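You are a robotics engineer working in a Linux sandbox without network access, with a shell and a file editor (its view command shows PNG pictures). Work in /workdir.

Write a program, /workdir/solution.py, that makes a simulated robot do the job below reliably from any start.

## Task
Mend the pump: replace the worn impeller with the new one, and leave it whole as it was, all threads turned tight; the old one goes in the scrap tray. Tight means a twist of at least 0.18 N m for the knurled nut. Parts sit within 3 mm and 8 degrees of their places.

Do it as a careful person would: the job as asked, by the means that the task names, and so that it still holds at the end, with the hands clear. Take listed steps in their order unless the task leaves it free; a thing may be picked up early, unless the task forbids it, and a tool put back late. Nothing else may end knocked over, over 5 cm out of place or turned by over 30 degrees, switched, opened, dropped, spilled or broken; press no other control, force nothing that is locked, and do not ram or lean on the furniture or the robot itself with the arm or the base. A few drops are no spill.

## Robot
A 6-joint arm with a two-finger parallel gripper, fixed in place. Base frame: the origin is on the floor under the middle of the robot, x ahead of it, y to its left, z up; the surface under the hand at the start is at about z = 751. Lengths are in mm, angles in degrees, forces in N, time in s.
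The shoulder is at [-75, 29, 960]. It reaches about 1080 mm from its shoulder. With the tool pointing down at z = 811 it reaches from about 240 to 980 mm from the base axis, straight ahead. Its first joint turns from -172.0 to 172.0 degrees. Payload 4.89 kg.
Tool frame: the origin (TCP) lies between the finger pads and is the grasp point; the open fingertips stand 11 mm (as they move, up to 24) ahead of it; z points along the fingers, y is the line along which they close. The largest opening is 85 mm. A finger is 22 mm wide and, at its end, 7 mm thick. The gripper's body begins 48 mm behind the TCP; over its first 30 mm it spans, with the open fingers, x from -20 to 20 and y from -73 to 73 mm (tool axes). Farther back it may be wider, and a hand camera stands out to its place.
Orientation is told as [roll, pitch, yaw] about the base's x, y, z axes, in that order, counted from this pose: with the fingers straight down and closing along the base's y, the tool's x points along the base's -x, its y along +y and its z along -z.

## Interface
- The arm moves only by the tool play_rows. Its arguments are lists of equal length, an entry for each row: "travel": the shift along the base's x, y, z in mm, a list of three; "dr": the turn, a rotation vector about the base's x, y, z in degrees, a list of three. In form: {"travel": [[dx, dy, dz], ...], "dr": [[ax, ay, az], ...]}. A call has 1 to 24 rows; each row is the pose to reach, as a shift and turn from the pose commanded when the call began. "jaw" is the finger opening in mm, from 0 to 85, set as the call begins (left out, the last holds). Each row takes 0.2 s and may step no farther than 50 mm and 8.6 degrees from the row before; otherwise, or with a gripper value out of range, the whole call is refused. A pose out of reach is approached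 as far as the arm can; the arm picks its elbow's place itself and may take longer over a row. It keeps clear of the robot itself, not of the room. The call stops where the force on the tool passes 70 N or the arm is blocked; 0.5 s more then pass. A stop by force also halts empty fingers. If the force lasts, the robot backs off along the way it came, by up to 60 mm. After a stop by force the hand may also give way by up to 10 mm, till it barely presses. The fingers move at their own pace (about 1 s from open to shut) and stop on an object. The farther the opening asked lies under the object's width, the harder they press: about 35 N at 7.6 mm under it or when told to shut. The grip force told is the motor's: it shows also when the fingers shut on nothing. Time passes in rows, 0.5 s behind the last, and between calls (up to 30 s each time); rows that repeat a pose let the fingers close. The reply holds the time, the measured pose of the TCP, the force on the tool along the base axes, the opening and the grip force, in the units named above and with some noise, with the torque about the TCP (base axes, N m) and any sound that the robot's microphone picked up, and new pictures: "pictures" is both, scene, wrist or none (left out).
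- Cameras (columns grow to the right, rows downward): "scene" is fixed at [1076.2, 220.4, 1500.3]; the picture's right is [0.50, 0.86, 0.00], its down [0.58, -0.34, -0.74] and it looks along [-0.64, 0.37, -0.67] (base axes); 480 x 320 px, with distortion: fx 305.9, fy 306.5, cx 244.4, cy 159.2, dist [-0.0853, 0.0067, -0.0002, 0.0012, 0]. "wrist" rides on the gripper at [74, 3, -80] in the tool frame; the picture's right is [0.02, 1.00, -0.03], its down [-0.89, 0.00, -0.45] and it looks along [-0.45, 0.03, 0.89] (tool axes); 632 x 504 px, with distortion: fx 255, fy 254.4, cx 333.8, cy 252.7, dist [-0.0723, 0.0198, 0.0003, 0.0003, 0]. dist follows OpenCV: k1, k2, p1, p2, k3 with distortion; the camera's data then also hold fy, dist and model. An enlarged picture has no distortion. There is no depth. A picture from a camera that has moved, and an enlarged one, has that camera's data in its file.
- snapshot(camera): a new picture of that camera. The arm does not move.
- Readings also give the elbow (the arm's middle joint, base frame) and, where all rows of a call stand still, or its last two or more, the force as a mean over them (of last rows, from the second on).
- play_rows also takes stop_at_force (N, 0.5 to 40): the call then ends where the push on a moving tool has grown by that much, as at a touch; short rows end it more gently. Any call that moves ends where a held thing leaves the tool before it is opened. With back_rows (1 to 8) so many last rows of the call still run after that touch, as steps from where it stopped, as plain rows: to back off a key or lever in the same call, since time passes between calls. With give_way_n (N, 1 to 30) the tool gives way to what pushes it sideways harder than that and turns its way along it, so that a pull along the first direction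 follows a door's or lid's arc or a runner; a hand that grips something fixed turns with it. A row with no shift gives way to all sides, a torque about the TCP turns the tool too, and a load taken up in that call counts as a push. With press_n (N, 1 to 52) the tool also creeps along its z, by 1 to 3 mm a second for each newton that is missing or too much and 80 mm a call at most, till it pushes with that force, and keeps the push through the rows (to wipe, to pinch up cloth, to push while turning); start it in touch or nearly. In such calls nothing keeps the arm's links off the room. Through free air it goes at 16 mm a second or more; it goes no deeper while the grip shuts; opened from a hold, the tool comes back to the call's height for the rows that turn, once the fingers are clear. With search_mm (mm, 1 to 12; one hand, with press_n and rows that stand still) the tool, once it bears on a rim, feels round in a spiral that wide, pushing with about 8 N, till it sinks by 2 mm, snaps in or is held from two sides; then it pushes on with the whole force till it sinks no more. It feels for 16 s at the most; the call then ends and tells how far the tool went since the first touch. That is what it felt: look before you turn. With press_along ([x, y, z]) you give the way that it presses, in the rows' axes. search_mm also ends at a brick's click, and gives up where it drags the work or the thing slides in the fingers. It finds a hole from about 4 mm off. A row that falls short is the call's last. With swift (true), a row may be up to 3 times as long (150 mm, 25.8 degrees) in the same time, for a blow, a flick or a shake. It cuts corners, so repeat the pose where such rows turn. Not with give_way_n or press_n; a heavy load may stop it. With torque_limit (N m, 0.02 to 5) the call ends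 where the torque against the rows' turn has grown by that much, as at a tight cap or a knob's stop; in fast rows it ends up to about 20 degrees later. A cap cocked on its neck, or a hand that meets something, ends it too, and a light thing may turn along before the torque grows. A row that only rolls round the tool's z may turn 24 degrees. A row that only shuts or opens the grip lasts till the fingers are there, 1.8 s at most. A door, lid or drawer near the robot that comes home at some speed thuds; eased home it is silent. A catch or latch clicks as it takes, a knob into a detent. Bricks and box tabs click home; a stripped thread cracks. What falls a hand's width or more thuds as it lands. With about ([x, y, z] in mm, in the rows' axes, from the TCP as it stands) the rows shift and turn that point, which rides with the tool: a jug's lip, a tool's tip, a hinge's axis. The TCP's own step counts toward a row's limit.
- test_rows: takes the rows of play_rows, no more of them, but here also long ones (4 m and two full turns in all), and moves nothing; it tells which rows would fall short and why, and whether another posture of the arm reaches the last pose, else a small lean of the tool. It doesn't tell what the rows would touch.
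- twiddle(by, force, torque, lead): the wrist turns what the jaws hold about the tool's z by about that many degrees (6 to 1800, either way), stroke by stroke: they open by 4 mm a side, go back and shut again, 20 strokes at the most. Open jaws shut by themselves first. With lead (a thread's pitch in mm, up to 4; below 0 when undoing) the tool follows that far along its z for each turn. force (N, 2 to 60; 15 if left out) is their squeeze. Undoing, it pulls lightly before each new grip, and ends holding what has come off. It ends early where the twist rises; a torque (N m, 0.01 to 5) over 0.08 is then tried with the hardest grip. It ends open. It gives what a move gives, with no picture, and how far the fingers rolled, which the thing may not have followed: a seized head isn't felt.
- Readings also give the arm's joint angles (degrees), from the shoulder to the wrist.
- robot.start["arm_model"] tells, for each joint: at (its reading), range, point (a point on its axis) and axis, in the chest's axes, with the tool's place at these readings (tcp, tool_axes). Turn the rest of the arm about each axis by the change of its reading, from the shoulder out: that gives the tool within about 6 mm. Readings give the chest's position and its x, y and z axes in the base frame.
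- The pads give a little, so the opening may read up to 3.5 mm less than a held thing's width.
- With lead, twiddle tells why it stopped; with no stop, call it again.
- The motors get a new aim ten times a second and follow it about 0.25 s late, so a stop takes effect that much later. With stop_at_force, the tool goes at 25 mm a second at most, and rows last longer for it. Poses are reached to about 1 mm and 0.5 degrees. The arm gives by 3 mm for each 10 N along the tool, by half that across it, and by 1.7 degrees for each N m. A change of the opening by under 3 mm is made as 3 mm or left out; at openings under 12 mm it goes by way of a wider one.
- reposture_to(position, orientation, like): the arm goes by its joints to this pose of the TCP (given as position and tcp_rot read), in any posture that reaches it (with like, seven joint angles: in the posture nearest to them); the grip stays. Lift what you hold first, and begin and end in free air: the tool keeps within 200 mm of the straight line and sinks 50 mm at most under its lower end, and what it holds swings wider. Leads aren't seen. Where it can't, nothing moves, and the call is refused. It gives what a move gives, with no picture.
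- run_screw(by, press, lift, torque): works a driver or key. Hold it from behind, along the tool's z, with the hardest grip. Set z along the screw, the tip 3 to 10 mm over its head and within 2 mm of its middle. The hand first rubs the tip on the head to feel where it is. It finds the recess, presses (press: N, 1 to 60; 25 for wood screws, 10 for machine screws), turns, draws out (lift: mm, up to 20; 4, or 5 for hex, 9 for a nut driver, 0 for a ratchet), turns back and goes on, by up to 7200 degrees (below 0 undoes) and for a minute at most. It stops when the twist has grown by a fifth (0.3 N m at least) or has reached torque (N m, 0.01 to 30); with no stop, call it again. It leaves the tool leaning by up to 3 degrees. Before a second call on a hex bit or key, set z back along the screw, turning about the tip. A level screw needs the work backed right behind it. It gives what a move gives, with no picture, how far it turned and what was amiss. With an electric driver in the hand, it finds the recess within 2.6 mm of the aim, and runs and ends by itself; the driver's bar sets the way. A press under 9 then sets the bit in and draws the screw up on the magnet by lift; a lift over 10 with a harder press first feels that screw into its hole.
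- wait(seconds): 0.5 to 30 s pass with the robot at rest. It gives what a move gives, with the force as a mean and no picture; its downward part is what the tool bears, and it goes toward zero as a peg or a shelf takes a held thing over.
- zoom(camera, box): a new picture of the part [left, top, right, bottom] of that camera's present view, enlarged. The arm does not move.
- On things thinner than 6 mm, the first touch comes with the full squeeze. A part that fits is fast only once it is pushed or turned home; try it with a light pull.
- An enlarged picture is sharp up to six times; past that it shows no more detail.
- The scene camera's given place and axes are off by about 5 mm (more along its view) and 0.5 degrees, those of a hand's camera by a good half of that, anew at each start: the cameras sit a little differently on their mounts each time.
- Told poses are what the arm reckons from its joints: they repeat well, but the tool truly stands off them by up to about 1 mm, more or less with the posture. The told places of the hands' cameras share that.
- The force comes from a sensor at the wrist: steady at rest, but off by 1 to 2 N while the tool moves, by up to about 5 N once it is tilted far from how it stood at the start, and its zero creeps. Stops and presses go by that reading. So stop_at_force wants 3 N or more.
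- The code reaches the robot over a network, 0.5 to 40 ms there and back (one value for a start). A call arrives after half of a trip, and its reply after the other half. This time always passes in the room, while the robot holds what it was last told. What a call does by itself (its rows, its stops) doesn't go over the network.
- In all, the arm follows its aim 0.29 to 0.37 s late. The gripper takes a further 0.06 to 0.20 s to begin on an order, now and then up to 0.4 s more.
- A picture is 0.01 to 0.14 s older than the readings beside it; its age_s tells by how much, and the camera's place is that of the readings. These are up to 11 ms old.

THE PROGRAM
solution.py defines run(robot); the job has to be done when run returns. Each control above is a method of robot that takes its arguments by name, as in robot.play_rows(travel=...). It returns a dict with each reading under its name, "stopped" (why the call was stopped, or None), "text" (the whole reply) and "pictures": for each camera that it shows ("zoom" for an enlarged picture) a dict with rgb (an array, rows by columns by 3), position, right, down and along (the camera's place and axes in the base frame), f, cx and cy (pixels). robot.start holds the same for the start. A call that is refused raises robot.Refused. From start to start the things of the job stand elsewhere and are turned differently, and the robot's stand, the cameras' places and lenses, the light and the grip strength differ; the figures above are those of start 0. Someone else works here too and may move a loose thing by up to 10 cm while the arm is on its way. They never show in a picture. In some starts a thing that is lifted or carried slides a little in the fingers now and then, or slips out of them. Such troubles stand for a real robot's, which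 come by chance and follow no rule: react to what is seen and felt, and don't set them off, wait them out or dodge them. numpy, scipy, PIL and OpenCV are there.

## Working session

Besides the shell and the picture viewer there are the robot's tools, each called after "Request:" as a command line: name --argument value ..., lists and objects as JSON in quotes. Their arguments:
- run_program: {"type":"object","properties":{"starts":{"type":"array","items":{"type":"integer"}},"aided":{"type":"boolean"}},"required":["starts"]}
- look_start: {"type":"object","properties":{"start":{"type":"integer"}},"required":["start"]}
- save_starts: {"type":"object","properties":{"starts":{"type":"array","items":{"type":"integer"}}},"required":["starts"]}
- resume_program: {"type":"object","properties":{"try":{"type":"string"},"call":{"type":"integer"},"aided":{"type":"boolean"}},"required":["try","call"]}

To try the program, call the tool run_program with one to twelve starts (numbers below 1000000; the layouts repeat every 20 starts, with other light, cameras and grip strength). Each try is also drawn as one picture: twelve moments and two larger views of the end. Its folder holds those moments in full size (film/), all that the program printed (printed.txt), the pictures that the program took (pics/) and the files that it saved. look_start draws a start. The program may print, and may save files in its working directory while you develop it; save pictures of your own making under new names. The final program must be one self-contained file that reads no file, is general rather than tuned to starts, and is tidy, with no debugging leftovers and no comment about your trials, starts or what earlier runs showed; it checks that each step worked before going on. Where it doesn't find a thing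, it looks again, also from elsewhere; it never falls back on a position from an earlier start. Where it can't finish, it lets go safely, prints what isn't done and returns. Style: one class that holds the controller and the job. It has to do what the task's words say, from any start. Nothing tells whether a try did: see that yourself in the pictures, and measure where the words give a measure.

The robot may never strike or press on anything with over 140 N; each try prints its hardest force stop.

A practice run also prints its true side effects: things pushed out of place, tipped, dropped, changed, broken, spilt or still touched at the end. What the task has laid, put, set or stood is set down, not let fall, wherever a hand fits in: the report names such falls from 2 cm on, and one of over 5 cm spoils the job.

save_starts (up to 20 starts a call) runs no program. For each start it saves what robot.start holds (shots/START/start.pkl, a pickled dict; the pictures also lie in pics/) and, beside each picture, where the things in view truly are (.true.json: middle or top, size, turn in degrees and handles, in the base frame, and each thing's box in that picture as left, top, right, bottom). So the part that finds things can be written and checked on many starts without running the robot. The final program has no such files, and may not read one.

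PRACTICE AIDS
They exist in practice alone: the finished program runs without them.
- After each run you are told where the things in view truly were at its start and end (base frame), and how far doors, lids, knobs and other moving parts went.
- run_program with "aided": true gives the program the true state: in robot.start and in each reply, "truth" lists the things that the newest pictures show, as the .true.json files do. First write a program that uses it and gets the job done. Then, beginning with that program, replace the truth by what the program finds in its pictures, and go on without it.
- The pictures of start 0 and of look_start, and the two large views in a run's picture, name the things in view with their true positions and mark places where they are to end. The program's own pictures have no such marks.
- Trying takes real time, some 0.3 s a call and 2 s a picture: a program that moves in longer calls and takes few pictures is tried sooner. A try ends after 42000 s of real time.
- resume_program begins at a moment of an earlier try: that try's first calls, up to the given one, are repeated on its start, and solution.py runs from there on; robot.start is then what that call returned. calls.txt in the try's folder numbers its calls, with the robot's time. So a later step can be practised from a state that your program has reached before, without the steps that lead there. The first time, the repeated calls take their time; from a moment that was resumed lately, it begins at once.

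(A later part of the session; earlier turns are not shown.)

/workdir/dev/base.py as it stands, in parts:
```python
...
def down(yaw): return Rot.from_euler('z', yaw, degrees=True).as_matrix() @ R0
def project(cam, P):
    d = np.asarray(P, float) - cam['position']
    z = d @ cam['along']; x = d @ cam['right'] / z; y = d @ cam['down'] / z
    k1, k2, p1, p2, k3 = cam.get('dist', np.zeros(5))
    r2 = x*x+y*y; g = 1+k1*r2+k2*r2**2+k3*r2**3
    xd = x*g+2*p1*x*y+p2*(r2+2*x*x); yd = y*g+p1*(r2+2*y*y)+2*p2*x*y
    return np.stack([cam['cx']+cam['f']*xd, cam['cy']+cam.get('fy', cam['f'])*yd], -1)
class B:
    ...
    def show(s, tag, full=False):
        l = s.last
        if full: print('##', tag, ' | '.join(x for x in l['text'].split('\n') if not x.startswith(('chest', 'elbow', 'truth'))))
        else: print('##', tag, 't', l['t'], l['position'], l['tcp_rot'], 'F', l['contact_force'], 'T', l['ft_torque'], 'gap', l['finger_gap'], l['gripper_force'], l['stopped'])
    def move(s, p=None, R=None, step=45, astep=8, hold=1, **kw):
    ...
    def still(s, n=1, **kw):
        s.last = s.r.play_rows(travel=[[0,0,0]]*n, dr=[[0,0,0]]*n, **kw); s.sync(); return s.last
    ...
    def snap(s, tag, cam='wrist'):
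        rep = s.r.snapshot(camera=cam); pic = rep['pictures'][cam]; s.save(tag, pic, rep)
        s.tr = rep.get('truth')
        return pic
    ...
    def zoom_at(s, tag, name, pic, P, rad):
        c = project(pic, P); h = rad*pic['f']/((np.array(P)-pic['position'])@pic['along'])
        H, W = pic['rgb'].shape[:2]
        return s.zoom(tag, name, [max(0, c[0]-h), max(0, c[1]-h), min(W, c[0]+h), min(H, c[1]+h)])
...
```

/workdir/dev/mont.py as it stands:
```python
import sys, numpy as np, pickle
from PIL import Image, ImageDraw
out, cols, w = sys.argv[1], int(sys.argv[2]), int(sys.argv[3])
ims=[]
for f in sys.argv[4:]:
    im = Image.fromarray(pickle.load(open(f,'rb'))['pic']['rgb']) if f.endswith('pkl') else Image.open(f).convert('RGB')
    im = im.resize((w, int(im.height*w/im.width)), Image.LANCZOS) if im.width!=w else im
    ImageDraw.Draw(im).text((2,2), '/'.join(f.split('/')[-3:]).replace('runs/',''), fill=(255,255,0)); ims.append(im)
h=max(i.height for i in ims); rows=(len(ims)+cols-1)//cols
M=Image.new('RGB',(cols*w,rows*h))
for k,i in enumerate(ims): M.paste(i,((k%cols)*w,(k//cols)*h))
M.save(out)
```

Request:
resume_program --try "007_start0" --call 311 --aided true

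```text
start 0: the program ran to its end; ended at 585 s after 103 calls; force stops 0; side effects: none; picture: runs/008_start0/film.png
truly, at the start (base frame, mm): new impeller middle [770.0, 536.0, 774.0], turned 128.0 degrees; intake cover middle [581.0, 623.0, 884.0], turned -13.0 degrees; knurled nut middle [592.0, 673.0, 883.0], turned 173.0 degrees; knurled nut middle [521.0, 596.0, 883.0], turned 60.0 degrees; knurled nut middle [623.0, 573.0, 883.0], turned -31.0 degrees; scrap top [392.0, 569.0, 763.0], turned 46.0 degrees
truly, at the end (base frame, mm): intake cover middle [582.0, 625.0, 884.0], turned -15.0 degrees; knurled nut middle [590.0, 400.0, 759.0], turned 37.0 degrees; knurled nut middle [560.0, 451.0, 759.0], turned -8.0 degrees; knurled nut middle [622.0, 574.0, 882.0], turned 9.0 degrees; worn impeller middle [392.0, 570.0, 778.0], turned -30.0 degrees; scrap top [393.0, 570.0, 763.0], turned 46.0 degrees; spare sump pump middle [600.0, 619.0, 825.0], turned -15.0 degrees; pump work board middle [568.0, 624.0, 755.0], turned -2.0 degrees; scrap tray middle [393.0, 570.0, 770.0], turned 46.0 degrees; sump pump leaflet middle [546.0, 846.0, 884.0], turned 2.0 degrees
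-0.02, 0.0, 0.0] F [-0.4, 0.4, 0.4] 33.9 []
t: 489.8
position: [622.3, 573.4, 899.0]
tcp_rot: [0.2, 0.1, 152.1]
contact_force: [-0.4, 0.4, 0.4]
mean force: [-0.24, 0.06, 0.51]
ft_torque: [-0.02, -0.06, 0.0]
finger_gap: 23.6
gripper_force: 33.9
joint angles: [36.0, 47.8, 0.0, 57.7, 105.3, 90.1, -116.1]
elbow: [311.1, 191.0, 1246.0]
chest position: [-0.1, -0.0, 960.0]
chest axes: [[1.0, 0.0, 0.0], [0.0, 1.0, 0.0], [0.0, 0.0, 1.0]]
open yaw 152.1 T [0.0, 0.01, 0.01, 0.01] F [-0.2, -0.2, 0.4] 0.2 []
shut yaw 152.2 T [0.03, 0.04, 0.04, 0.04] F [-0.3, -0.2, 0.7] 34.8 []
step 0 [] yaw 148.9 T [0.11, 0.07, 0.05, 0.05] F [0.0, -0.2, 1.3] 34.8 []
step 1 [] yaw 146.0 T [0.15, 0.11, 0.09, 0.06] F [-0.5, -0.5, 0.4] 34.8 []
step 2 [] yaw 143.1 T [0.2, 0.13, 0.1, 0.1] F [-0.2, -0.4, 0.8] 35.2 []
step 3 [] yaw 140.3 T [0.2, 0.14, 0.1, 0.08] F [-0.8, -0.3, 1.2] 34.8 []
    knurled nut [622.0, 574.0, 882.0] [26.0, 26.0, 16.0] 28.0 0 [874.0, 890.0]
    spare sump pump [599.0, 618.0, 825.0] [164.0, 126.0, 130.0] -13.0 0 [760.0, 889.0]
step 4 [] yaw 137.3 T [0.23, 0.14, 0.12, 0.09] F [-0.4, -0.4, 1.1] 34.5 []
step 5 [] yaw 134.1 T [0.26, 0.17, 0.14, 0.13] F [-0.6, -0.4, 0.8] 34.5 []
step 6 [] yaw 131.2 T [0.27, 0.2, 0.13, 0.1] F [-0.4, -0.9, 1.2] 34.8 []
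step 7 [] yaw 128.2 T [0.34, 0.23, 0.17, 0.15] F [-1.0, -1.0, 1.2] 34.7 []
    knurled nut [622.0, 574.0, 882.0] [26.0, 26.0, 16.0] 18.0 0 [874.0, 890.0]
    spare sump pump [599.0, 618.0, 825.0] [164.0, 126.0, 130.0] -14.0 0 [760.0, 889.0]
step 8 [] yaw 125.5 T [0.37, 0.26, 0.21, 0.18] F [-2.0, -2.8, 1.7] 34.8 []
step 9 [] yaw 122.2 T [0.36, 0.23, 0.19, 0.17] F [-1.3, -0.9, 1.6] 35.0 []
step 10 [] yaw 119.6 T [0.34, 0.25, 0.2, 0.2] F [-1.7, -2.0, 0.8] 35.1 []
step 11 [] yaw 116.3 T [0.25, 0.22, 0.18, 0.14] F [-0.9, -2.2, -1.5] 34.4 []
    knurled nut [622.0, 574.0, 882.0] [26.0, 26.0, 16.0] 10.0 0 [874.0, 890.0]
    spare sump pump [600.0, 619.0, 825.0] [164.0, 126.0, 130.0] -14.0 0 [760.0, 889.0]
step 12 [] yaw 113.2 T [0.24, 0.19, 0.18, 0.16] F [-2.2, 0.7, -1.5] 34.5 []
step 13 [] yaw 110.2 T [0.3, 0.2, 0.17, 0.18] F [-0.6, -1.0, -1.4] 34.9 []
step 14 [] yaw 107.4 T [0.25, 0.2, 0.28, 0.2] F [-0.3, -0.9, -1.3] 34.8 []
step 15 [] yaw 104.2 T [0.16, 0.16, 0.1, 0.15] F [-2.6, -2.5, -0.4] 34.5 []
    knurled nut [622.0, 574.0, 882.0] [26.0, 26.0, 16.0] 9.0 0 [874.0, 890.0]
    spare sump pump [600.0, 619.0, 825.0] [164.0, 126.0, 130.0] -15.0 0 [760.0, 890.0]
open yaw 104.2 T [-0.01, -0.02, -0.01, -0.01] F [0.0, 0.6, 1.0] 0.0 []
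```

```bash
cd /workdir; cat > dev/coarse.py <<'EOF'
import pickle, json, numpy as np, cv2, sys
sys.path.insert(0,'dev')
from base import project
def colours(rgb):
    f = cv2.GaussianBlur(rgb.astype(np.float32), (0,0), 0.6)
    r,g,b = f[...,0], f[...,1], f[...,2]
    blue = np.clip(((b-r)/(b+r+20)-0.08)/0.2, 0, 1)
    v = f.max(-1); ref = np.percentile(v, 75)
    dark = np.clip((0.62-v/ref)/0.2, 0, 1)*(1-blue)
    red = np.clip(((r-np.maximum(g,b))/(r+20)-0.2)/0.15, 0, 1)*np.clip((0.45-np.abs(g-b)/(r-np.minimum(g,b)+5))/0.15,0,1)
    return blue, dark, red
def samp(m, uv): 
    sh = uv.shape[:-1]
    return cv2.remap(m, uv[...,0].astype(np.float32).reshape(sh[0],-1), uv[...,1].astype(np.float32).reshape(sh[0],-1), cv2.INTER_LINEAR).reshape(sh)
def cands(cam):
    blue, dark, red = colours(cam['rgb'])
    g = np.arange(-1000, 1001, 8.); X, Y = np.meshgrid(g, g); C = np.stack([X, Y], -1)
    to = cam['position'][:2]-C; az = np.arctan2(to[...,1], to[...,0])
    def ring(m, r, z, span):
        a = az[...,None]+np.radians(np.linspace(-span, span, 9))
        P = np.stack([X[...,None]+r*np.cos(a), Y[...,None]+r*np.sin(a), np.full(a.shape, z)], -1)
        ok = (P-cam['position'])@cam['along'] > 0.6*np.linalg.norm(P-cam['position'],axis=-1)
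        return (samp(m, project(cam, P))*ok).mean(-1)
    best = 0
    for s in (1.0, 1.1):
        sc = ring(dark, 36*s, 760+115*s, 160)*ring(blue, 52*s, 760+98*s, 70)*ring(blue, 56*s, 760+12*s, 70)*(1-ring(blue, 46*s, 760+50*s, 50))
        best = np.maximum(best, sc)
    best *= (np.hypot(X,Y) < 1050)&(np.hypot(X,Y) > 250)
    out = []
    for k in range(3):
        i = np.unravel_index(best.argmax(), best.shape); out.append((C[i], round(float(best[i]),2))); best[np.linalg.norm(C-C[i],axis=-1)<80] = 0
    return out
for s in range(20):
    d = pickle.load(open(f'shots/{s}/start.pkl','rb')); T = json.load(open(f'shots/{s}/pics/000_scene.true.json'))['things']
    N = np.array([t['centre'] for t in T if 'nut' in t['name']]); c = N.mean(0)
    am = d['arm_model']; P = np.array(am['point']); imp = T[0]
    print(s, P[0], 'pump r %.0f imp r %.0f'%(np.linalg.norm(c[:2]-P[0,:2]), np.linalg.norm(imp['centre'][:2]-P[0,:2])), 'R %.1f'%np.linalg.norm((N-c)[:,:2],axis=1).mean(), 'h', T[1]['foot_top_z'][1]-imp['foot_top_z'][0], am['range'][6], [(np.round(p-c[:2]).tolist(), v) for p, v in cands(d['pictures']['scene'])])
EOF
python3 dev/coarse.py
```

```text
0 [60.  0.  0.] pump r 804 imp r 890 R 60.4 h 138.0 [-175.0, 175.0] [([5.0, 2.0], 0.29), ([5.0, 130.0], 0.01), ([77.0, 50.0], 0.01)]
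1 [60.  0.  0.] pump r 687 imp r 806 R 63.6 h 147.0 [-175.0, 175.0] [([-18.0, 3.0], 0.71), ([46.0, 51.0], 0.05), ([-90.0, 115.0], 0.05)]
2 [60.  0.  0.] pump r 708 imp r 867 R 61.3 h 141.0 [-175.0, 175.0] [([-7.0, 4.0], 0.33), ([-7.0, 132.0], 0.05), ([-1295.0, 12.0], 0.01)]
3 [60.  0.  0.] pump r 767 imp r 901 R 68.1 h 156.0 [-175.0, 175.0] [([0.0, 6.0], 0.66), ([8.0, 182.0], 0.04), ([24.0, 86.0], 0.03)]
4 [60.  0.  0.] pump r 681 imp r 823 R 63.8 h 146.0 [-175.0, 175.0] [([-9.0, 16.0], 0.34), ([-449.0, 1112.0], 0.1), ([-697.0, 992.0], 0.05)]
5 [60.  0.  0.] pump r 712 imp r 827 R 63.4 h 146.0 [-175.0, 175.0] [([1.0, 0.0], 0.48), ([65.0, 48.0], 0.01), ([-15.0, -80.0], 0.01)]
6 [60.  0.  0.] pump r 553 imp r 664 R 66.3 h 152.0 [-175.0, 175.0] [([-2.0, 3.0], 0.62), ([-626.0, 323.0], 0.04), ([62.0, -45.0], 0.02)]
7 [60.  0.  0.] pump r 736 imp r 879 R 68.1 h 156.0 [-175.0, 175.0] [([1.0, 7.0], 0.34), ([17.0, 151.0], 0.07), ([81.0, 87.0], 0.02)]
8 [60.  0.  0.] pump r 779 imp r 893 R 65.7 h 151.0 [-175.0, 175.0] [([-6.0, 6.0], 0.71), ([-1214.0, -298.0], 0.23), ([-1222.0, -378.0], 0.06)]
9 [60.  0.  0.] pump r 736 imp r 861 R 64.8 h 149.0 [-175.0, 175.0] [([8.0, 1.0], 0.31), ([32.0, 1217.0], 0.11), ([-40.0, 1177.0], 0.06)]
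10 [60.  0.  0.] pump r 710 imp r 798 R 67.0 h 155.0 [-175.0, 175.0] [([8.0, 4.0], 0.57), ([64.0, 68.0], 0.04), ([-32.0, 76.0], 0.01)]
11 [60.  0.  0.] pump r 659 imp r 808 R 59.2 h 136.0 [-175.0, 175.0] [([6.0, -17.0], 0.35), ([-938.0, -505.0], 0.04), ([-42.0, 119.0], 0.01)]
12 [60.  0.  0.] pump r 754 imp r 876 R 61.5 h 141.0 [-175.0, 175.0] [([-16.0, 11.0], 0.55), ([8.0, 163.0], 0.03), ([-32.0, -69.0], 0.01)]
13 [60.  0.  0.] pump r 778 imp r 971 R 66.0 h 151.0 [-175.0, 175.0] [([9.0, -5.0], 0.4), ([-7.0, 139.0], 0.09), ([57.0, 91.0], 0.01)]
14 [60.  0.  0.] pump r 690 imp r 828 R 59.9 h 137.0 [-175.0, 175.0] [([24.0, 7.0], 0.65), ([-32.0, 71.0], 0.02), ([96.0, 95.0], 0.02)]
15 [60.  0.  0.] pump r 728 imp r 869 R 66.1 h 153.0 [-175.0, 175.0] [([13.0, -6.0], 0.72), ([109.0, 2.0], 0.03), ([-3.0, 74.0], 0.02)]
16 [60.  0.  0.] pump r 568 imp r 667 R 63.6 h 146.0 [-175.0, 175.0] [([4.0, 2.0], 0.61), ([188.0, -62.0], 0.01), ([-76.0, -22.0], 0.01)]
17 [60.  0.  0.] pump r 794 imp r 968 R 60.2 h 138.0 [-175.0, 175.0] [([2.0, 8.0], 0.4), ([74.0, 48.0], 0.03), ([74.0, 128.0], 0.02)]
18 [60.  0.  0.] pump r 726 imp r 867 R 59.5 h 137.0 [-175.0, 175.0] [([-23.0, 2.0], 0.37), ([-847.0, -622.0], 0.04), ([-887.0, -542.0], 0.04)]
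19 [60.  0.  0.] pump r 742 imp r 805 R 64.6 h 149.0 [-175.0, 175.0] [([4.0, -9.0], 0.77), ([-12.0, 71.0], 0.02), ([84.0, 55.0], 0.01)]/workdir/dev/coarse.py:10: RuntimeWarning: divide by zero encountered in divide
  red = np.clip(((r-np.maximum(g,b))/(r+20)-0.2)/0.15, 0, 1)*np.clip((0.45-np.abs(g-b)/(r-np.minimum(g,b)+5))/0.15,0,1)
```

```bash
cd /workdir; cat dev/base.py > solution.py; cat >> solution.py <<'EOF'
def run(robot):
    b = B(robot)
    T = robot.start['truth']; g = lambda n: [t for t in T if t['name'] == n]
    N = np.array([t['centre'] for t in g('knurled nut')]); c = N.mean(0); n = np.array(g('new impeller')[0]['centre']); tray = np.array(g('scrap')[0]['top'])
    ax = np.array([60, 0, 0.])
    def azi(p): return np.degrees(np.arctan2(p[1], p[0]-60))
    def clamp(p):
        p = np.array(p, float); rmax = np.hypot(np.sqrt(800**2-(p[2]+242-960)**2)+100, 133); r = np.linalg.norm((p-ax)[:2])
        if r > rmax: p[:2] = ax[:2]+(p-ax)[:2]*rmax/r
        return p
    a = azi(c); u = np.array([np.cos(np.radians(a)), np.sin(np.radians(a)), 0])
    p = c-60*u; p[2] = 1080
    b.move(clamp(p), down(a)); w = b.snap('over'); b.zoom_at('overz', 'wrist', w, c, 100); b.show('over')
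    for k, (dy, dz) in enumerate([(0, 100), (-110, 80), (110, 80), (40, 55)]):
        if k == 2: b.move(None, down(a))
        Y = down(a+dy)
        b.move(clamp(c+[0,0,dz]-25*Y[:,0]), Y); w = b.snap('cal%d' % k); b.zoom_at('calz%d' % k, 'wrist', w, c, 85)
    b.still(1, jaw=26); b.still(1); b.zoom_at('fingers', 'wrist', w, b.p-[0,0,12], 28)
    a = azi(n); b.move(clamp([n[0], n[1], 980]), down(a), jaw=85); w = b.snap('impfar'); b.zoom_at('impfarz', 'wrist', w, n, 60)
    b.move(clamp(n+[0,0,110]+20*u), down(a), jaw=70); w = b.snap('imp'); b.zoom_at('impz', 'wrist', w, n, 52); b.show('imp')
    b.move(clamp([n[0], n[1], 980]))
    b.move([tray[0], tray[1], 980], down(azi(tray)), jaw=85); w = b.snap('tray')
EOF
```

```text
(no output)
```

Request:
run_program --starts '[0,3,7,8,9,11,12,17]' --aided true

```text
start 0: the program ran to its end; ended at 29 s after 28 calls; force stops 0; side effects: none; picture: runs/009_start0/film.png
truly, at the start (base frame, mm): new impeller middle [770.0, 536.0, 774.0], turned 128.0 degrees; intake cover middle [581.0, 623.0, 884.0], turned -13.0 degrees; knurled nut middle [592.0, 673.0, 883.0], turned 173.0 degrees; knurled nut middle [521.0, 596.0, 883.0], turned 60.0 degrees; knurled nut middle [623.0, 573.0, 883.0], turned -31.0 degrees; scrap top [392.0, 569.0, 763.0], turned 46.0 degrees
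truly, at the end (base frame, mm): new impeller middle [770.0, 536.0, 774.0], turned 128.0 degrees; intake cover middle [581.0, 623.0, 884.0], turned -13.0 degrees; knurled nut middle [592.0, 673.0, 883.0], turned 173.0 degrees; knurled nut middle [521.0, 596.0, 883.0], turned 60.0 degrees; knurled nut middle [623.0, 573.0, 883.0], turned -31.0 degrees; scrap top [392.0, 569.0, 763.0], turned 46.0 degrees; scrap tray middle [392.0, 569.0, 770.0], turned 46.0 degrees; spare sump pump middle [599.0, 617.0, 825.0], turned -13.0 degrees; pump work board middle [568.0, 623.0, 755.0], turned -2.0 degrees; sump pump leaflet middle [546.0, 846.0, 884.0], turned 2.0 degrees
## over t 3.4 [539.6, 568.3, 1079.8] [0.2, 0.0, 49.8] F [-0.3, -0.3, -0.1] T [0.03, -0.02, 0.0] gap 85.1 0.0 None
## imp t 24.6 [769.6, 541.9, 884.4] [-0.2, -0.1, 37.0] F [0.0, -0.6, 0.0] T [0.08, 0.02, 0.0] gap 69.9 0.1 None

start 3: the program ran to its end; ended at 28 s after 28 calls; force stops 0; side effects: none; picture: runs/009_start3/film.png
truly, at the start (base frame, mm): new impeller middle [688.0, 646.0, 781.0], turned 90.0 degrees; intake cover middle [501.0, 636.0, 905.0], turned 16.0 degrees; knurled nut middle [485.0, 691.0, 905.0], turned 119.0 degrees; knurled nut middle [457.0, 576.0, 905.0], turned 127.0 degrees; knurled nut middle [570.0, 610.0, 905.0], turned 151.0 degrees; scrap top [346.0, 625.0, 769.0], turned 3.0 degrees
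truly, at the end (base frame, mm): new impeller middle [688.0, 646.0, 781.0], turned 90.0 degrees; intake cover middle [501.0, 636.0, 905.0], turned 16.0 degrees; knurled nut middle [485.0, 691.0, 905.0], turned 119.0 degrees; knurled nut middle [457.0, 576.0, 905.0], turned 127.0 degrees; knurled nut middle [570.0, 610.0, 905.0], turned 151.0 degrees; scrap top [346.0, 625.0, 769.0], turned 3.0 degrees; scrap tray middle [346.0, 625.0, 776.0], turned 3.0 degrees; spare sump pump middle [523.0, 640.0, 838.0], turned 16.0 degrees; pump work board middle [521.0, 635.0, 761.0], turned 6.0 degrees; sump pump leaflet middle [487.0, 856.0, 889.0], turned 3.0 degrees
## over t 3.0 [469.7, 576.6, 1079.6] [0.2, 0.0, 54.6] F [-1.2, -0.1, 0.0] T [0.0, -0.18, 0.01] gap 85.2 0.1 None
## imp t 24.1 [678.9, 641.7, 891.4] [0.1, -0.1, 46.2] F [-0.2, -0.3, -0.3] T [0.04, -0.04, 0.01] gap 70.5 0.1 None

start 7: the program ran to its end; ended at 30 s after 28 calls; force stops 0; side effects: none; picture: runs/009_start7/film.png
truly, at the start (base frame, mm): new impeller middle [643.0, 658.0, 778.0], turned -105.0 degrees; intake cover middle [405.0, 660.0, 902.0], turned 10.0 degrees; knurled nut middle [395.0, 716.0, 902.0], turned 140.0 degrees; knurled nut middle [355.0, 605.0, 901.0], turned 10.0 degrees; knurled nut middle [471.0, 626.0, 901.0], turned -75.0 degrees; scrap top [229.0, 634.0, 766.0], turned 93.0 degrees; spare sump pump middle [427.0, 661.0, 835.0], turned 10.0 degrees; scrap tray middle [229.0, 634.0, 773.0], turned 93.0 degrees
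truly, at the end (base frame, mm): new impeller middle [643.0, 658.0, 778.0], turned -105.0 degrees; intake cover middle [405.0, 660.0, 902.0], turned 10.0 degrees; knurled nut middle [395.0, 716.0, 902.0], turned 140.0 degrees; knurled nut middle [355.0, 605.0, 901.0], turned 10.0 degrees; knurled nut middle [471.0, 626.0, 901.0], turned -75.0 degrees; scrap top [229.0, 634.0, 766.0], turned 93.0 degrees; scrap tray middle [229.0, 634.0, 773.0], turned 93.0 degrees; spare sump pump middle [427.0, 661.0, 835.0], turned 10.0 degrees; pump work board middle [411.0, 662.0, 757.0], turned 4.0 degrees; sump pump leaflet middle [397.0, 877.0, 886.0], turned 0.0 degrees
## over t 2.5 [378.3, 596.1, 1079.8] [0.0, 0.0, 62.1] F [-0.1, -0.2, 0.0] T [0.04, -0.01, 0.0] gap 85.3 0.1 None
## imp t 24.9 [647.2, 670.9, 888.1] [0.1, -0.3, 48.9] F [0.3, -0.5, 0.4] T [0.06, 0.04, -0.01] gap 70.3 0.1 None

start 8: the program ran to its end; ended at 27 s after 28 calls; force stops 0; side effects: none; picture: runs/009_start8/film.png
truly, at the start (base frame, mm): new impeller middle [798.0, 503.0, 776.0], turned 174.0 degrees; intake cover middle [584.0, 588.0, 895.0], turned -11.0 degrees; knurled nut middle [595.0, 642.0, 895.0], turned 124.0 degrees; knurled nut middle [520.0, 556.0, 896.0], turned 3.0 degrees; knurled nut middle [632.0, 535.0, 894.0], turned -11.0 degrees; scrap top [430.0, 575.0, 764.0], turned -94.0 degrees
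truly, at the end (base frame, mm): new impeller middle [798.0, 503.0, 776.0], turned 174.0 degrees; intake cover middle [584.0, 588.0, 895.0], turned -11.0 degrees; knurled nut middle [595.0, 642.0, 895.0], turned 124.0 degrees; knurled nut middle [520.0, 556.0, 896.0], turned 3.0 degrees; knurled nut middle [632.0, 535.0, 894.0], turned -11.0 degrees; scrap top [430.0, 575.0, 764.0], turned -94.0 degrees; scrap tray middle [430.0, 575.0, 770.0], turned -94.0 degrees; spare sump pump middle [605.0, 582.0, 831.0], turned -11.0 degrees; pump work board middle [587.0, 590.0, 755.0], turned -2.0 degrees; sump pump leaflet middle [632.0, 833.0, 883.0], turned -3.0 degrees
## over t 2.0 [541.7, 533.6, 1080.1] [0.1, -0.1, 47.9] F [-0.2, -1.3, 0.6] T [0.16, -0.03, -0.01] gap 85.1 0.0 None
## imp t 23.2 [794.0, 506.8, 886.3] [0.0, 0.0, 34.5] F [-0.2, 0.1, -0.3] T [-0.03, -0.04, 0.04] gap 70.5 0.0 None

start 9: the program ran to its end; ended at 28 s after 28 calls; force stops 0; side effects: none; picture: runs/009_start9/film.png
truly, at the start (base frame, mm): new impeller middle [52.0, -861.0, 771.0], turned -4.0 degrees; intake cover middle [217.0, -728.0, 889.0], turned -128.0 degrees; knurled nut middle [259.0, -761.0, 889.0], turned 170.0 degrees; knurled nut middle [217.0, -657.0, 887.0], turned -128.0 degrees; knurled nut middle [148.0, -746.0, 887.0], turned -128.0 degrees; scrap top [325.0, -567.0, 759.0], turned -33.0 degrees; scrap tray middle [325.0, -567.0, 766.0], turned -33.0 degrees
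truly, at the end (base frame, mm): new impeller middle [52.0, -861.0, 771.0], turned -4.0 degrees; intake cover middle [217.0, -728.0, 889.0], turned -128.0 degrees; knurled nut middle [259.0, -761.0, 889.0], turned 170.0 degrees; knurled nut middle [217.0, -657.0, 887.0], turned -128.0 degrees; knurled nut middle [148.0, -746.0, 887.0], turned -128.0 degrees; scrap top [325.0, -567.0, 759.0], turned -33.0 degrees; scrap tray middle [325.0, -567.0, 766.0], turned -33.0 degrees; spare sump pump middle [202.0, -743.0, 825.0], turned -128.0 degrees; pump work board middle [228.0, -720.0, 751.0], turned -129.0 degrees; sump pump leaflet middle [427.0, -851.0, 879.0], turned -120.0 degrees
## over t 2.8 [196.1, -662.9, 1079.7] [0.0, 0.1, -78.3] F [0.2, 0.2, 0.4] T [-0.01, 0.04, 0.01] gap 85.2 0.1 None
## imp t 24.2 [56.8, -880.6, 880.5] [-0.1, 0.0, -90.5] F [0.3, 0.2, 0.3] T [-0.01, 0.04, 0.01] gap 69.9 0.2 None

start 11: the program ran to its end; ended at 27 s after 28 calls; force stops 0; side effects: none; picture: runs/009_start11/film.png
truly, at the start (base frame, mm): new impeller middle [578.0, 620.0, 764.0], turned -1.0 degrees; intake cover middle [358.0, 594.0, 872.0], turned 25.0 degrees; knurled nut middle [337.0, 639.0, 872.0], turned -108.0 degrees; knurled nut middle [328.0, 537.0, 871.0], turned 25.0 degrees; knurled nut middle [421.0, 580.0, 871.0], turned 3.0 degrees; scrap top [208.0, 514.0, 754.0], turned -167.0 degrees; spare sump pump middle [376.0, 600.0, 814.0], turned 25.0 degrees; scrap tray middle [208.0, 514.0, 762.0], turned -167.0 degrees; pump work board middle [376.0, 600.0, 745.0], turned 6.0 degrees; sump pump leaflet middle [276.0, 823.0, 874.0], turned 14.0 degrees
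truly, at the end (base frame, mm): new impeller middle [578.0, 620.0, 764.0], turned -1.0 degrees; intake cover middle [358.0, 594.0, 872.0], turned 25.0 degrees; knurled nut middle [337.0, 639.0, 872.0], turned -108.0 degrees; knurled nut middle [328.0, 537.0, 871.0], turned 25.0 degrees; knurled nut middle [421.0, 580.0, 871.0], turned 3.0 degrees; scrap top [208.0, 514.0, 754.0], turned -167.0 degrees; scrap tray middle [208.0, 514.0, 762.0], turned -167.0 degrees; spare sump pump middle [376.0, 600.0, 814.0], turned 25.0 degrees; pump work board middle [376.0, 600.0, 745.0], turned 6.0 degrees; sump pump leaflet middle [276.0, 823.0, 874.0], turned 14.0 degrees
## over t 2.4 [334.8, 532.4, 1080.2] [0.0, 0.2, 62.6] F [-0.3, 0.3, -0.5] T [-0.05, -0.03, 0.01] gap 85.2 0.0 None
## imp t 23.5 [587.0, 638.7, 874.0] [-0.1, 0.0, 50.3] F [-0.8, -0.4, -1.1] T [0.06, -0.11, 0.03] gap 70.5 0.0 None

start 12: the program ran to its end; ended at 29 s after 28 calls; force stops 0; side effects: none; picture: runs/009_start12/film.png
truly, at the start (base frame, mm): new impeller middle [730.0, 565.0, 779.0], turned -3.0 degrees; intake cover middle [486.0, 630.0, 891.0], turned 17.0 degrees; knurled nut middle [471.0, 680.0, 890.0], turned 17.0 degrees; knurled nut middle [446.0, 576.0, 890.0], turned 17.0 degrees; knurled nut middle [548.0, 607.0, 891.0], turned -10.0 degrees; scrap top [344.0, 591.0, 769.0], turned -63.0 degrees
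truly, at the end (base frame, mm): new impeller middle [730.0, 565.0, 779.0], turned -3.0 degrees; intake cover middle [486.0, 630.0, 891.0], turned 17.0 degrees; knurled nut middle [471.0, 680.0, 890.0], turned 17.0 degrees; knurled nut middle [446.0, 576.0, 890.0], turned 17.0 degrees; knurled nut middle [548.0, 607.0, 891.0], turned -10.0 degrees; scrap top [344.0, 591.0, 769.0], turned -63.0 degrees; scrap tray middle [344.0, 591.0, 776.0], turned -63.0 degrees; spare sump pump middle [505.0, 634.0, 831.0], turned 17.0 degrees; pump work board middle [509.0, 623.0, 761.0], turned 5.0 degrees; sump pump leaflet middle [486.0, 872.0, 889.0], turned 6.0 degrees
## over t 2.7 [453.9, 571.4, 1079.9] [0.1, 0.0, 55.5] F [-0.4, -0.2, 0.3] T [0.03, -0.06, 0.0] gap 85.2 0.1 None
## imp t 24.4 [738.1, 578.8, 888.8] [0.1, 0.0, 40.2] F [-0.6, 0.0, 0.5] T [0.01, -0.14, 0.0] gap 70.1 0.2 None

start 17: the program ran to its end; ended at 29 s after 28 calls; force stops 0; side effects: none; picture: runs/009_start17/film.png
truly, at the start (base frame, mm): new impeller middle [889.0, 500.0, 777.0], turned -21.0 degrees; intake cover middle [649.0, 545.0, 887.0], turned -18.0 degrees; knurled nut middle [665.0, 593.0, 886.0], turned 128.0 degrees; knurled nut middle [587.0, 523.0, 886.0], turned -18.0 degrees; knurled nut middle [686.0, 491.0, 887.0], turned 158.0 degrees; scrap top [476.0, 536.0, 767.0], turned 6.0 degrees
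truly, at the end (base frame, mm): new impeller middle [889.0, 500.0, 777.0], turned -21.0 degrees; intake cover middle [649.0, 545.0, 887.0], turned -18.0 degrees; knurled nut middle [665.0, 593.0, 886.0], turned 128.0 degrees; knurled nut middle [587.0, 523.0, 886.0], turned -18.0 degrees; knurled nut middle [686.0, 491.0, 887.0], turned 158.0 degrees; scrap top [476.0, 536.0, 767.0], turned 6.0 degrees; scrap tray middle [476.0, 536.0, 773.0], turned 6.0 degrees; spare sump pump middle [667.0, 537.0, 828.0], turned -18.0 degrees; pump work board middle [635.0, 524.0, 758.0], turned -6.0 degrees; sump pump leaflet middle [582.0, 759.0, 887.0], turned -1.0 degrees
## over t 3.4 [601.9, 495.2, 1080.5] [0.2, 0.2, 42.3] F [-0.3, -0.1, 0.1] T [0.01, -0.03, 0.01] gap 85.2 0.1 None
## imp t 25.3 [821.7, 463.8, 886.7] [-0.1, 0.2, 31.3] F [-0.2, -0.6, -0.2] T [0.09, -0.03, 0.01] gap 70.5 0.1 None
```

```bash
cd /workdir; ls runs
```

```text
002_start0
003_start0
004_start0
005_start0
006_start0
007_start0
008_start0
009_start0
009_start11
009_start12
009_start17
009_start3
009_start7
009_start8
009_start9
```

```bash
cd /workdir; L=""; for s in 3 8 9 11 12; do R=runs/009_start$s; L="$L $R/over.pkl $R/calz1.pkl $R/fingers.pkl $R/impz.pkl"; done; python3 dev/mont.py pics/m.png 4 470 $L
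```

```text
(no output)
```

View /workdir/pics/m.png

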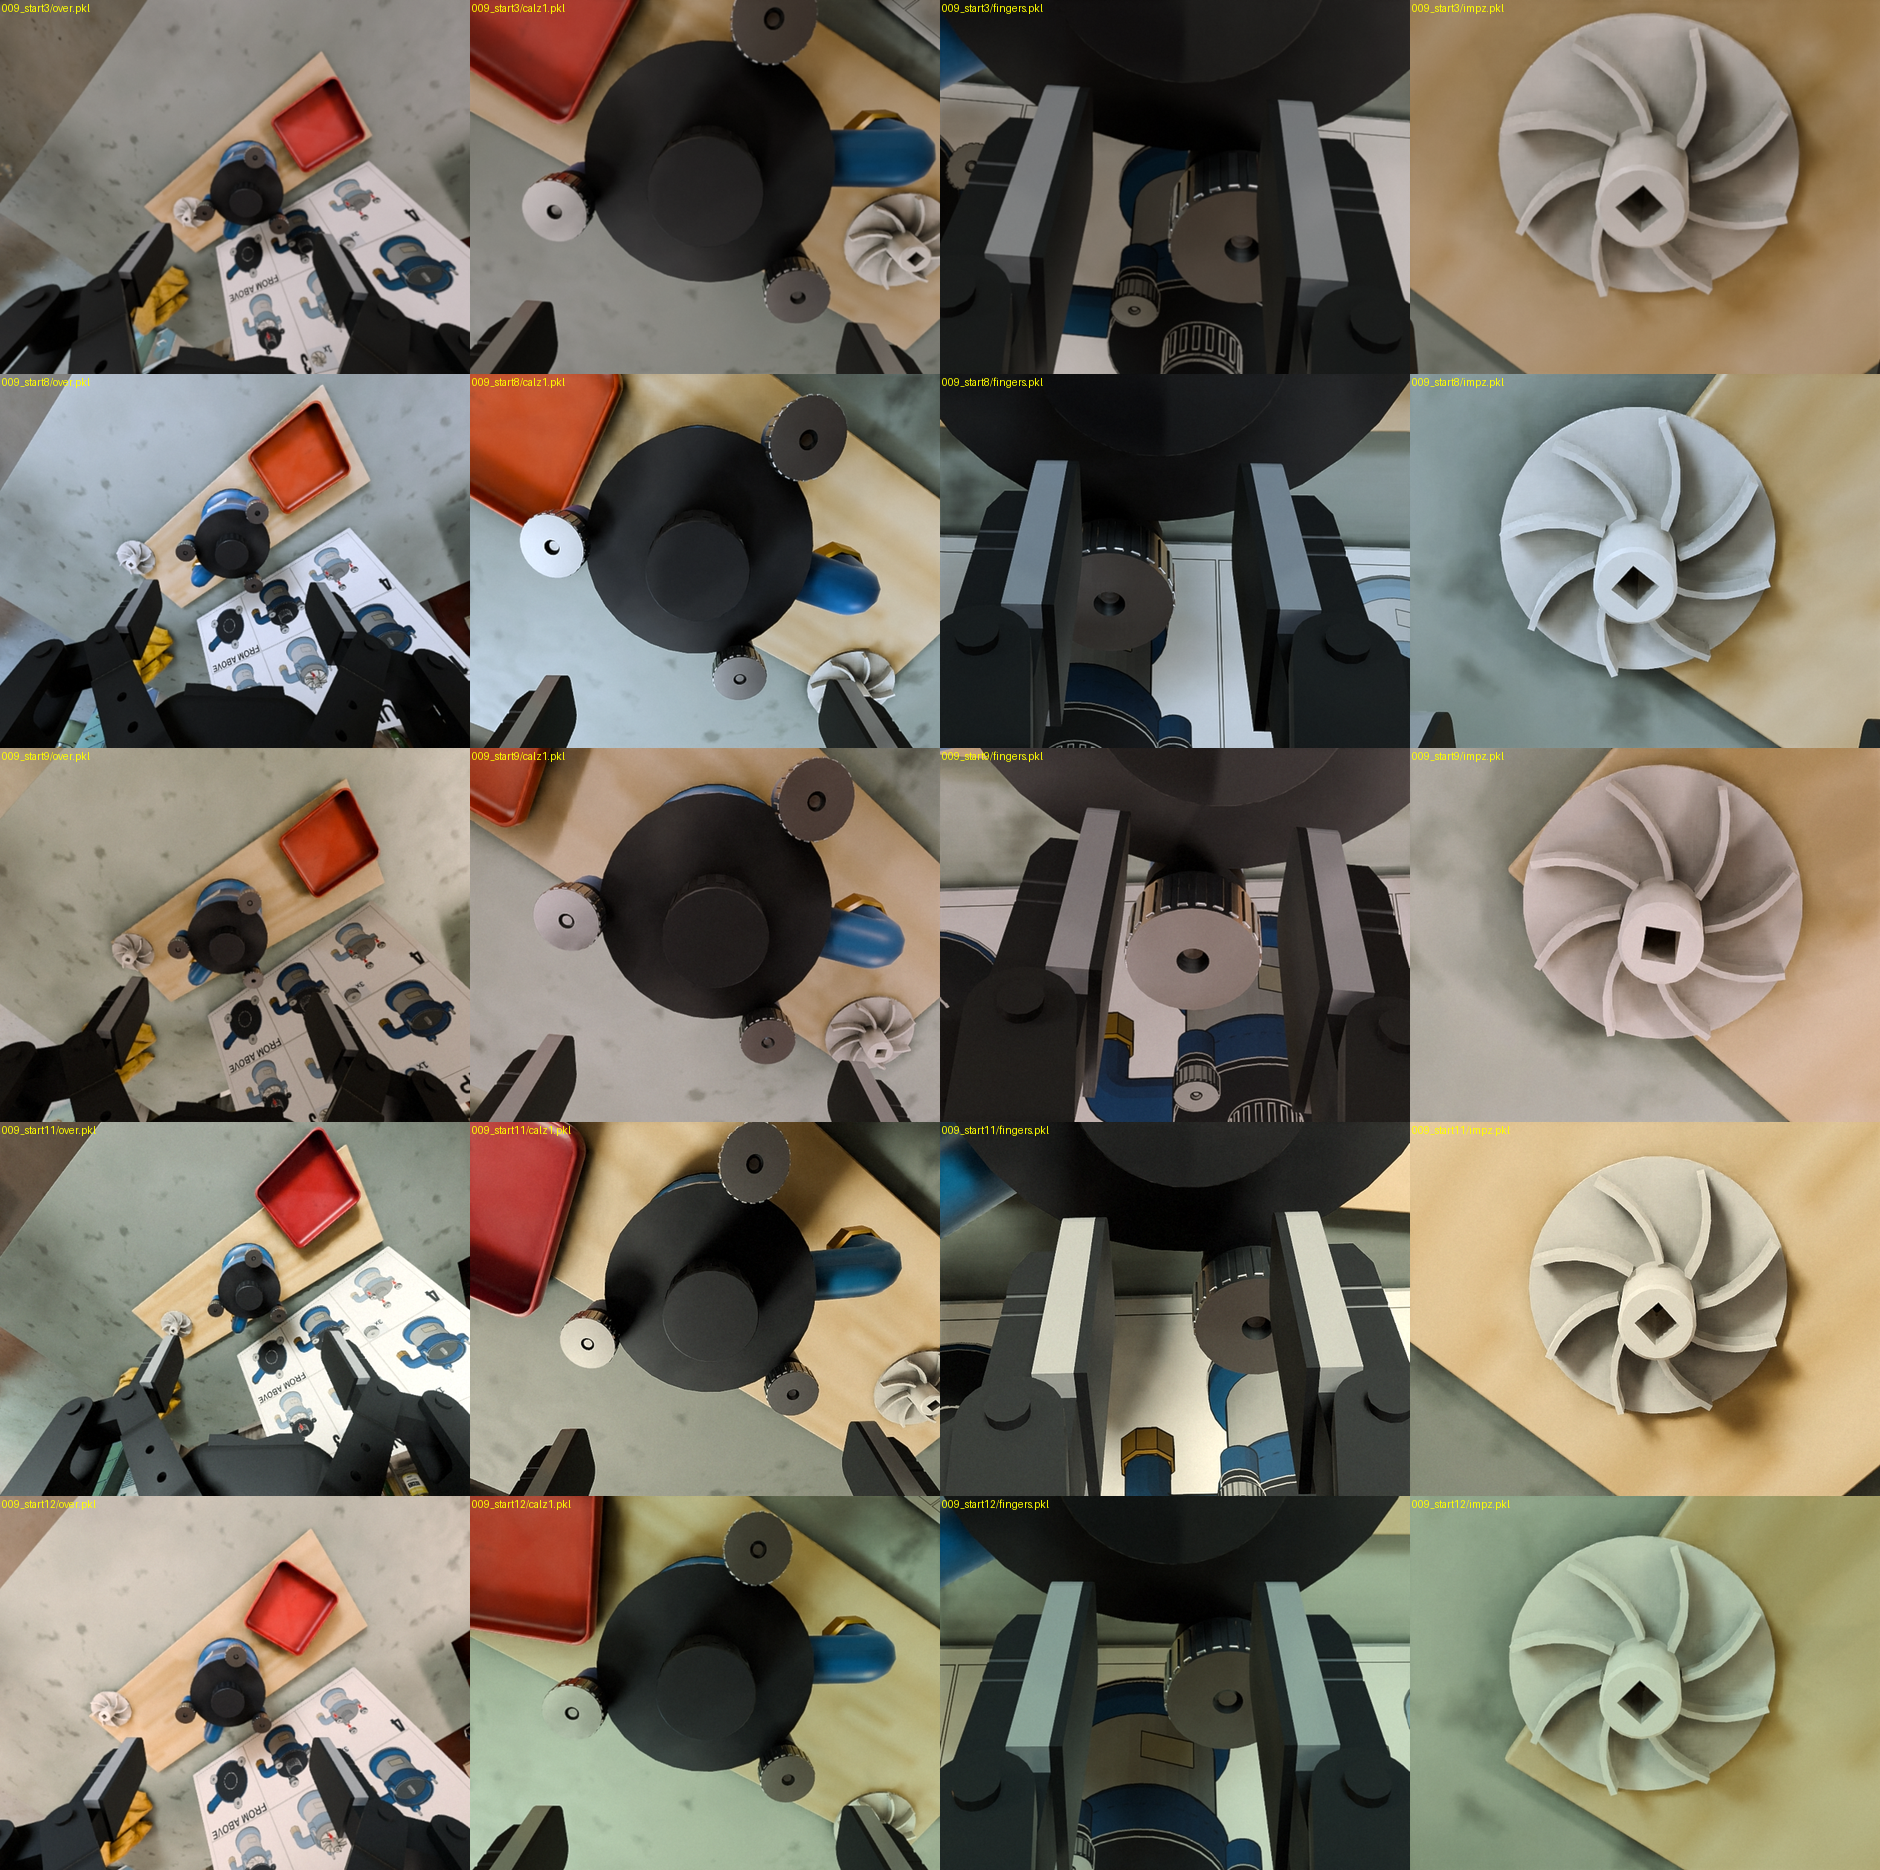

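```bash
cd /workdir; mkdir -p src; cat > dev/pix.py <<'EOF'
import pickle, numpy as np, cv2
for s in (0,3,8,11,12):
  for a,b in (('cal0','calz0'),('imp','impz')):
    w = pickle.load(open(f'runs/009_start{s}/{a}.pkl','rb'))['pic']; z = pickle.load(open(f'runs/009_start{s}/{b}.pkl','rb'))['pic']
    K = np.array([[w['f'],0,w['cx']],[0,w['fy'],w['cy']],[0,0,1]]); Z = np.array([[z['f'],0,z['cx']],[0,z['f'],z['cy']],[0,0,1]])
    mx,my = cv2.initUndistortRectifyMap(K, w['dist'], None, Z, z['rgb'].shape[1::-1], cv2.CV_32FC1)
    A = cv2.remap(w['rgb'].mean(-1).astype(np.float32), mx, my, cv2.INTER_CUBIC); B = cv2.GaussianBlur(z['rgb'].mean(-1).astype(np.float32),(0,0),z['f']/w['f']*0.7)
    cc, M = cv2.findTransformECC(B, A, np.eye(2,3,dtype=np.float32), cv2.MOTION_AFFINE)
    c = np.array([316,252,1]); k=z['f']/w['f']
    print(s, a, 'k %.2f'%k, 'shift', np.round(M@c-c[:2],2), 'half-px predicts', round(-0.5*(k-1),2), np.round(M[:,:2].ravel(),4), np.abs(w['along']-z['along']).max(), w['rgb'].shape, w['dist'][:2], w['model'])
EOF
python3 dev/pix.py
```

```text
0 cal0 k 2.05 shift [-0.61  0.02] half-px predicts -0.52 [ 1.0003e+00  5.0000e-04 -2.0000e-04  1.0004e+00] 0.00019999999999997797 (504, 632, 3) [-0.0723  0.0198] radial
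0 imp k 3.78 shift [-1.03 -0.57] half-px predicts -1.39 [1.0045 0.0013 0.0012 1.0029] 0.0001000000000000445 (504, 632, 3) [-0.0723  0.0198] radial
3 cal0 k 2.23 shift [-0.49 -0.31] half-px predicts -0.61 [ 9.9980e-01 -5.0000e-04 -6.0000e-04  1.0003e+00] 0.0 (504, 632, 3) [-0.0108  0.0159] radial
3 imp k 4.06 shift [-0.86 -0.13] half-px predicts -1.53 [ 1.0042e+00 -4.0000e-04 -8.0000e-04  1.0001e+00] 0.0 (504, 632, 3) [-0.0108  0.0159] radial
8 cal0 k 1.86 shift [-0.41 -0.18] half-px predicts -0.43 [ 9.9980e-01 -1.0000e-04 -5.0000e-04  1.0001e+00] 0.0001000000000000445 (504, 632, 3) [-0.0189  0.0082] radial
8 imp k 3.43 shift [-0.86 -0.14] half-px predicts -1.22 [ 1.0029e+00  1.0000e-03 -1.0000e-03  1.0034e+00] 0.0 (504, 632, 3) [-0.0189  0.0082] radial
11 cal0 k 1.98 shift [-0.47 -0.19] half-px predicts -0.49 [ 1.0003e+00 -2.0000e-04 -2.0000e-04  1.0001e+00] 0.00030000000000002247 (504, 632, 3) [-0.0294  0.0037] radial
11 imp k 3.47 shift [-0.92 -0.09] half-px predicts -1.24 [ 1.0015e+00 -1.0000e-04 -4.0000e-04  9.9960e-01] 0.0 (504, 632, 3) [-0.0294  0.0037] radial
12 cal0 k 1.83 shift [-0.4  -0.25] half-px predicts -0.41 [ 9.995e-01 -3.000e-04 -4.000e-04  9.998e-01] 0.0 (504, 632, 3) [-0.0216 -0.    ] radial
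12 imp k 3.21 shift [-0.8  -0.32] half-px predicts -1.11 [1.0030e+00 2.1000e-03 1.0000e-04 1.0034e+00] 0.0 (504, 632, 3) [-0.0216 -0.    ] radial
```

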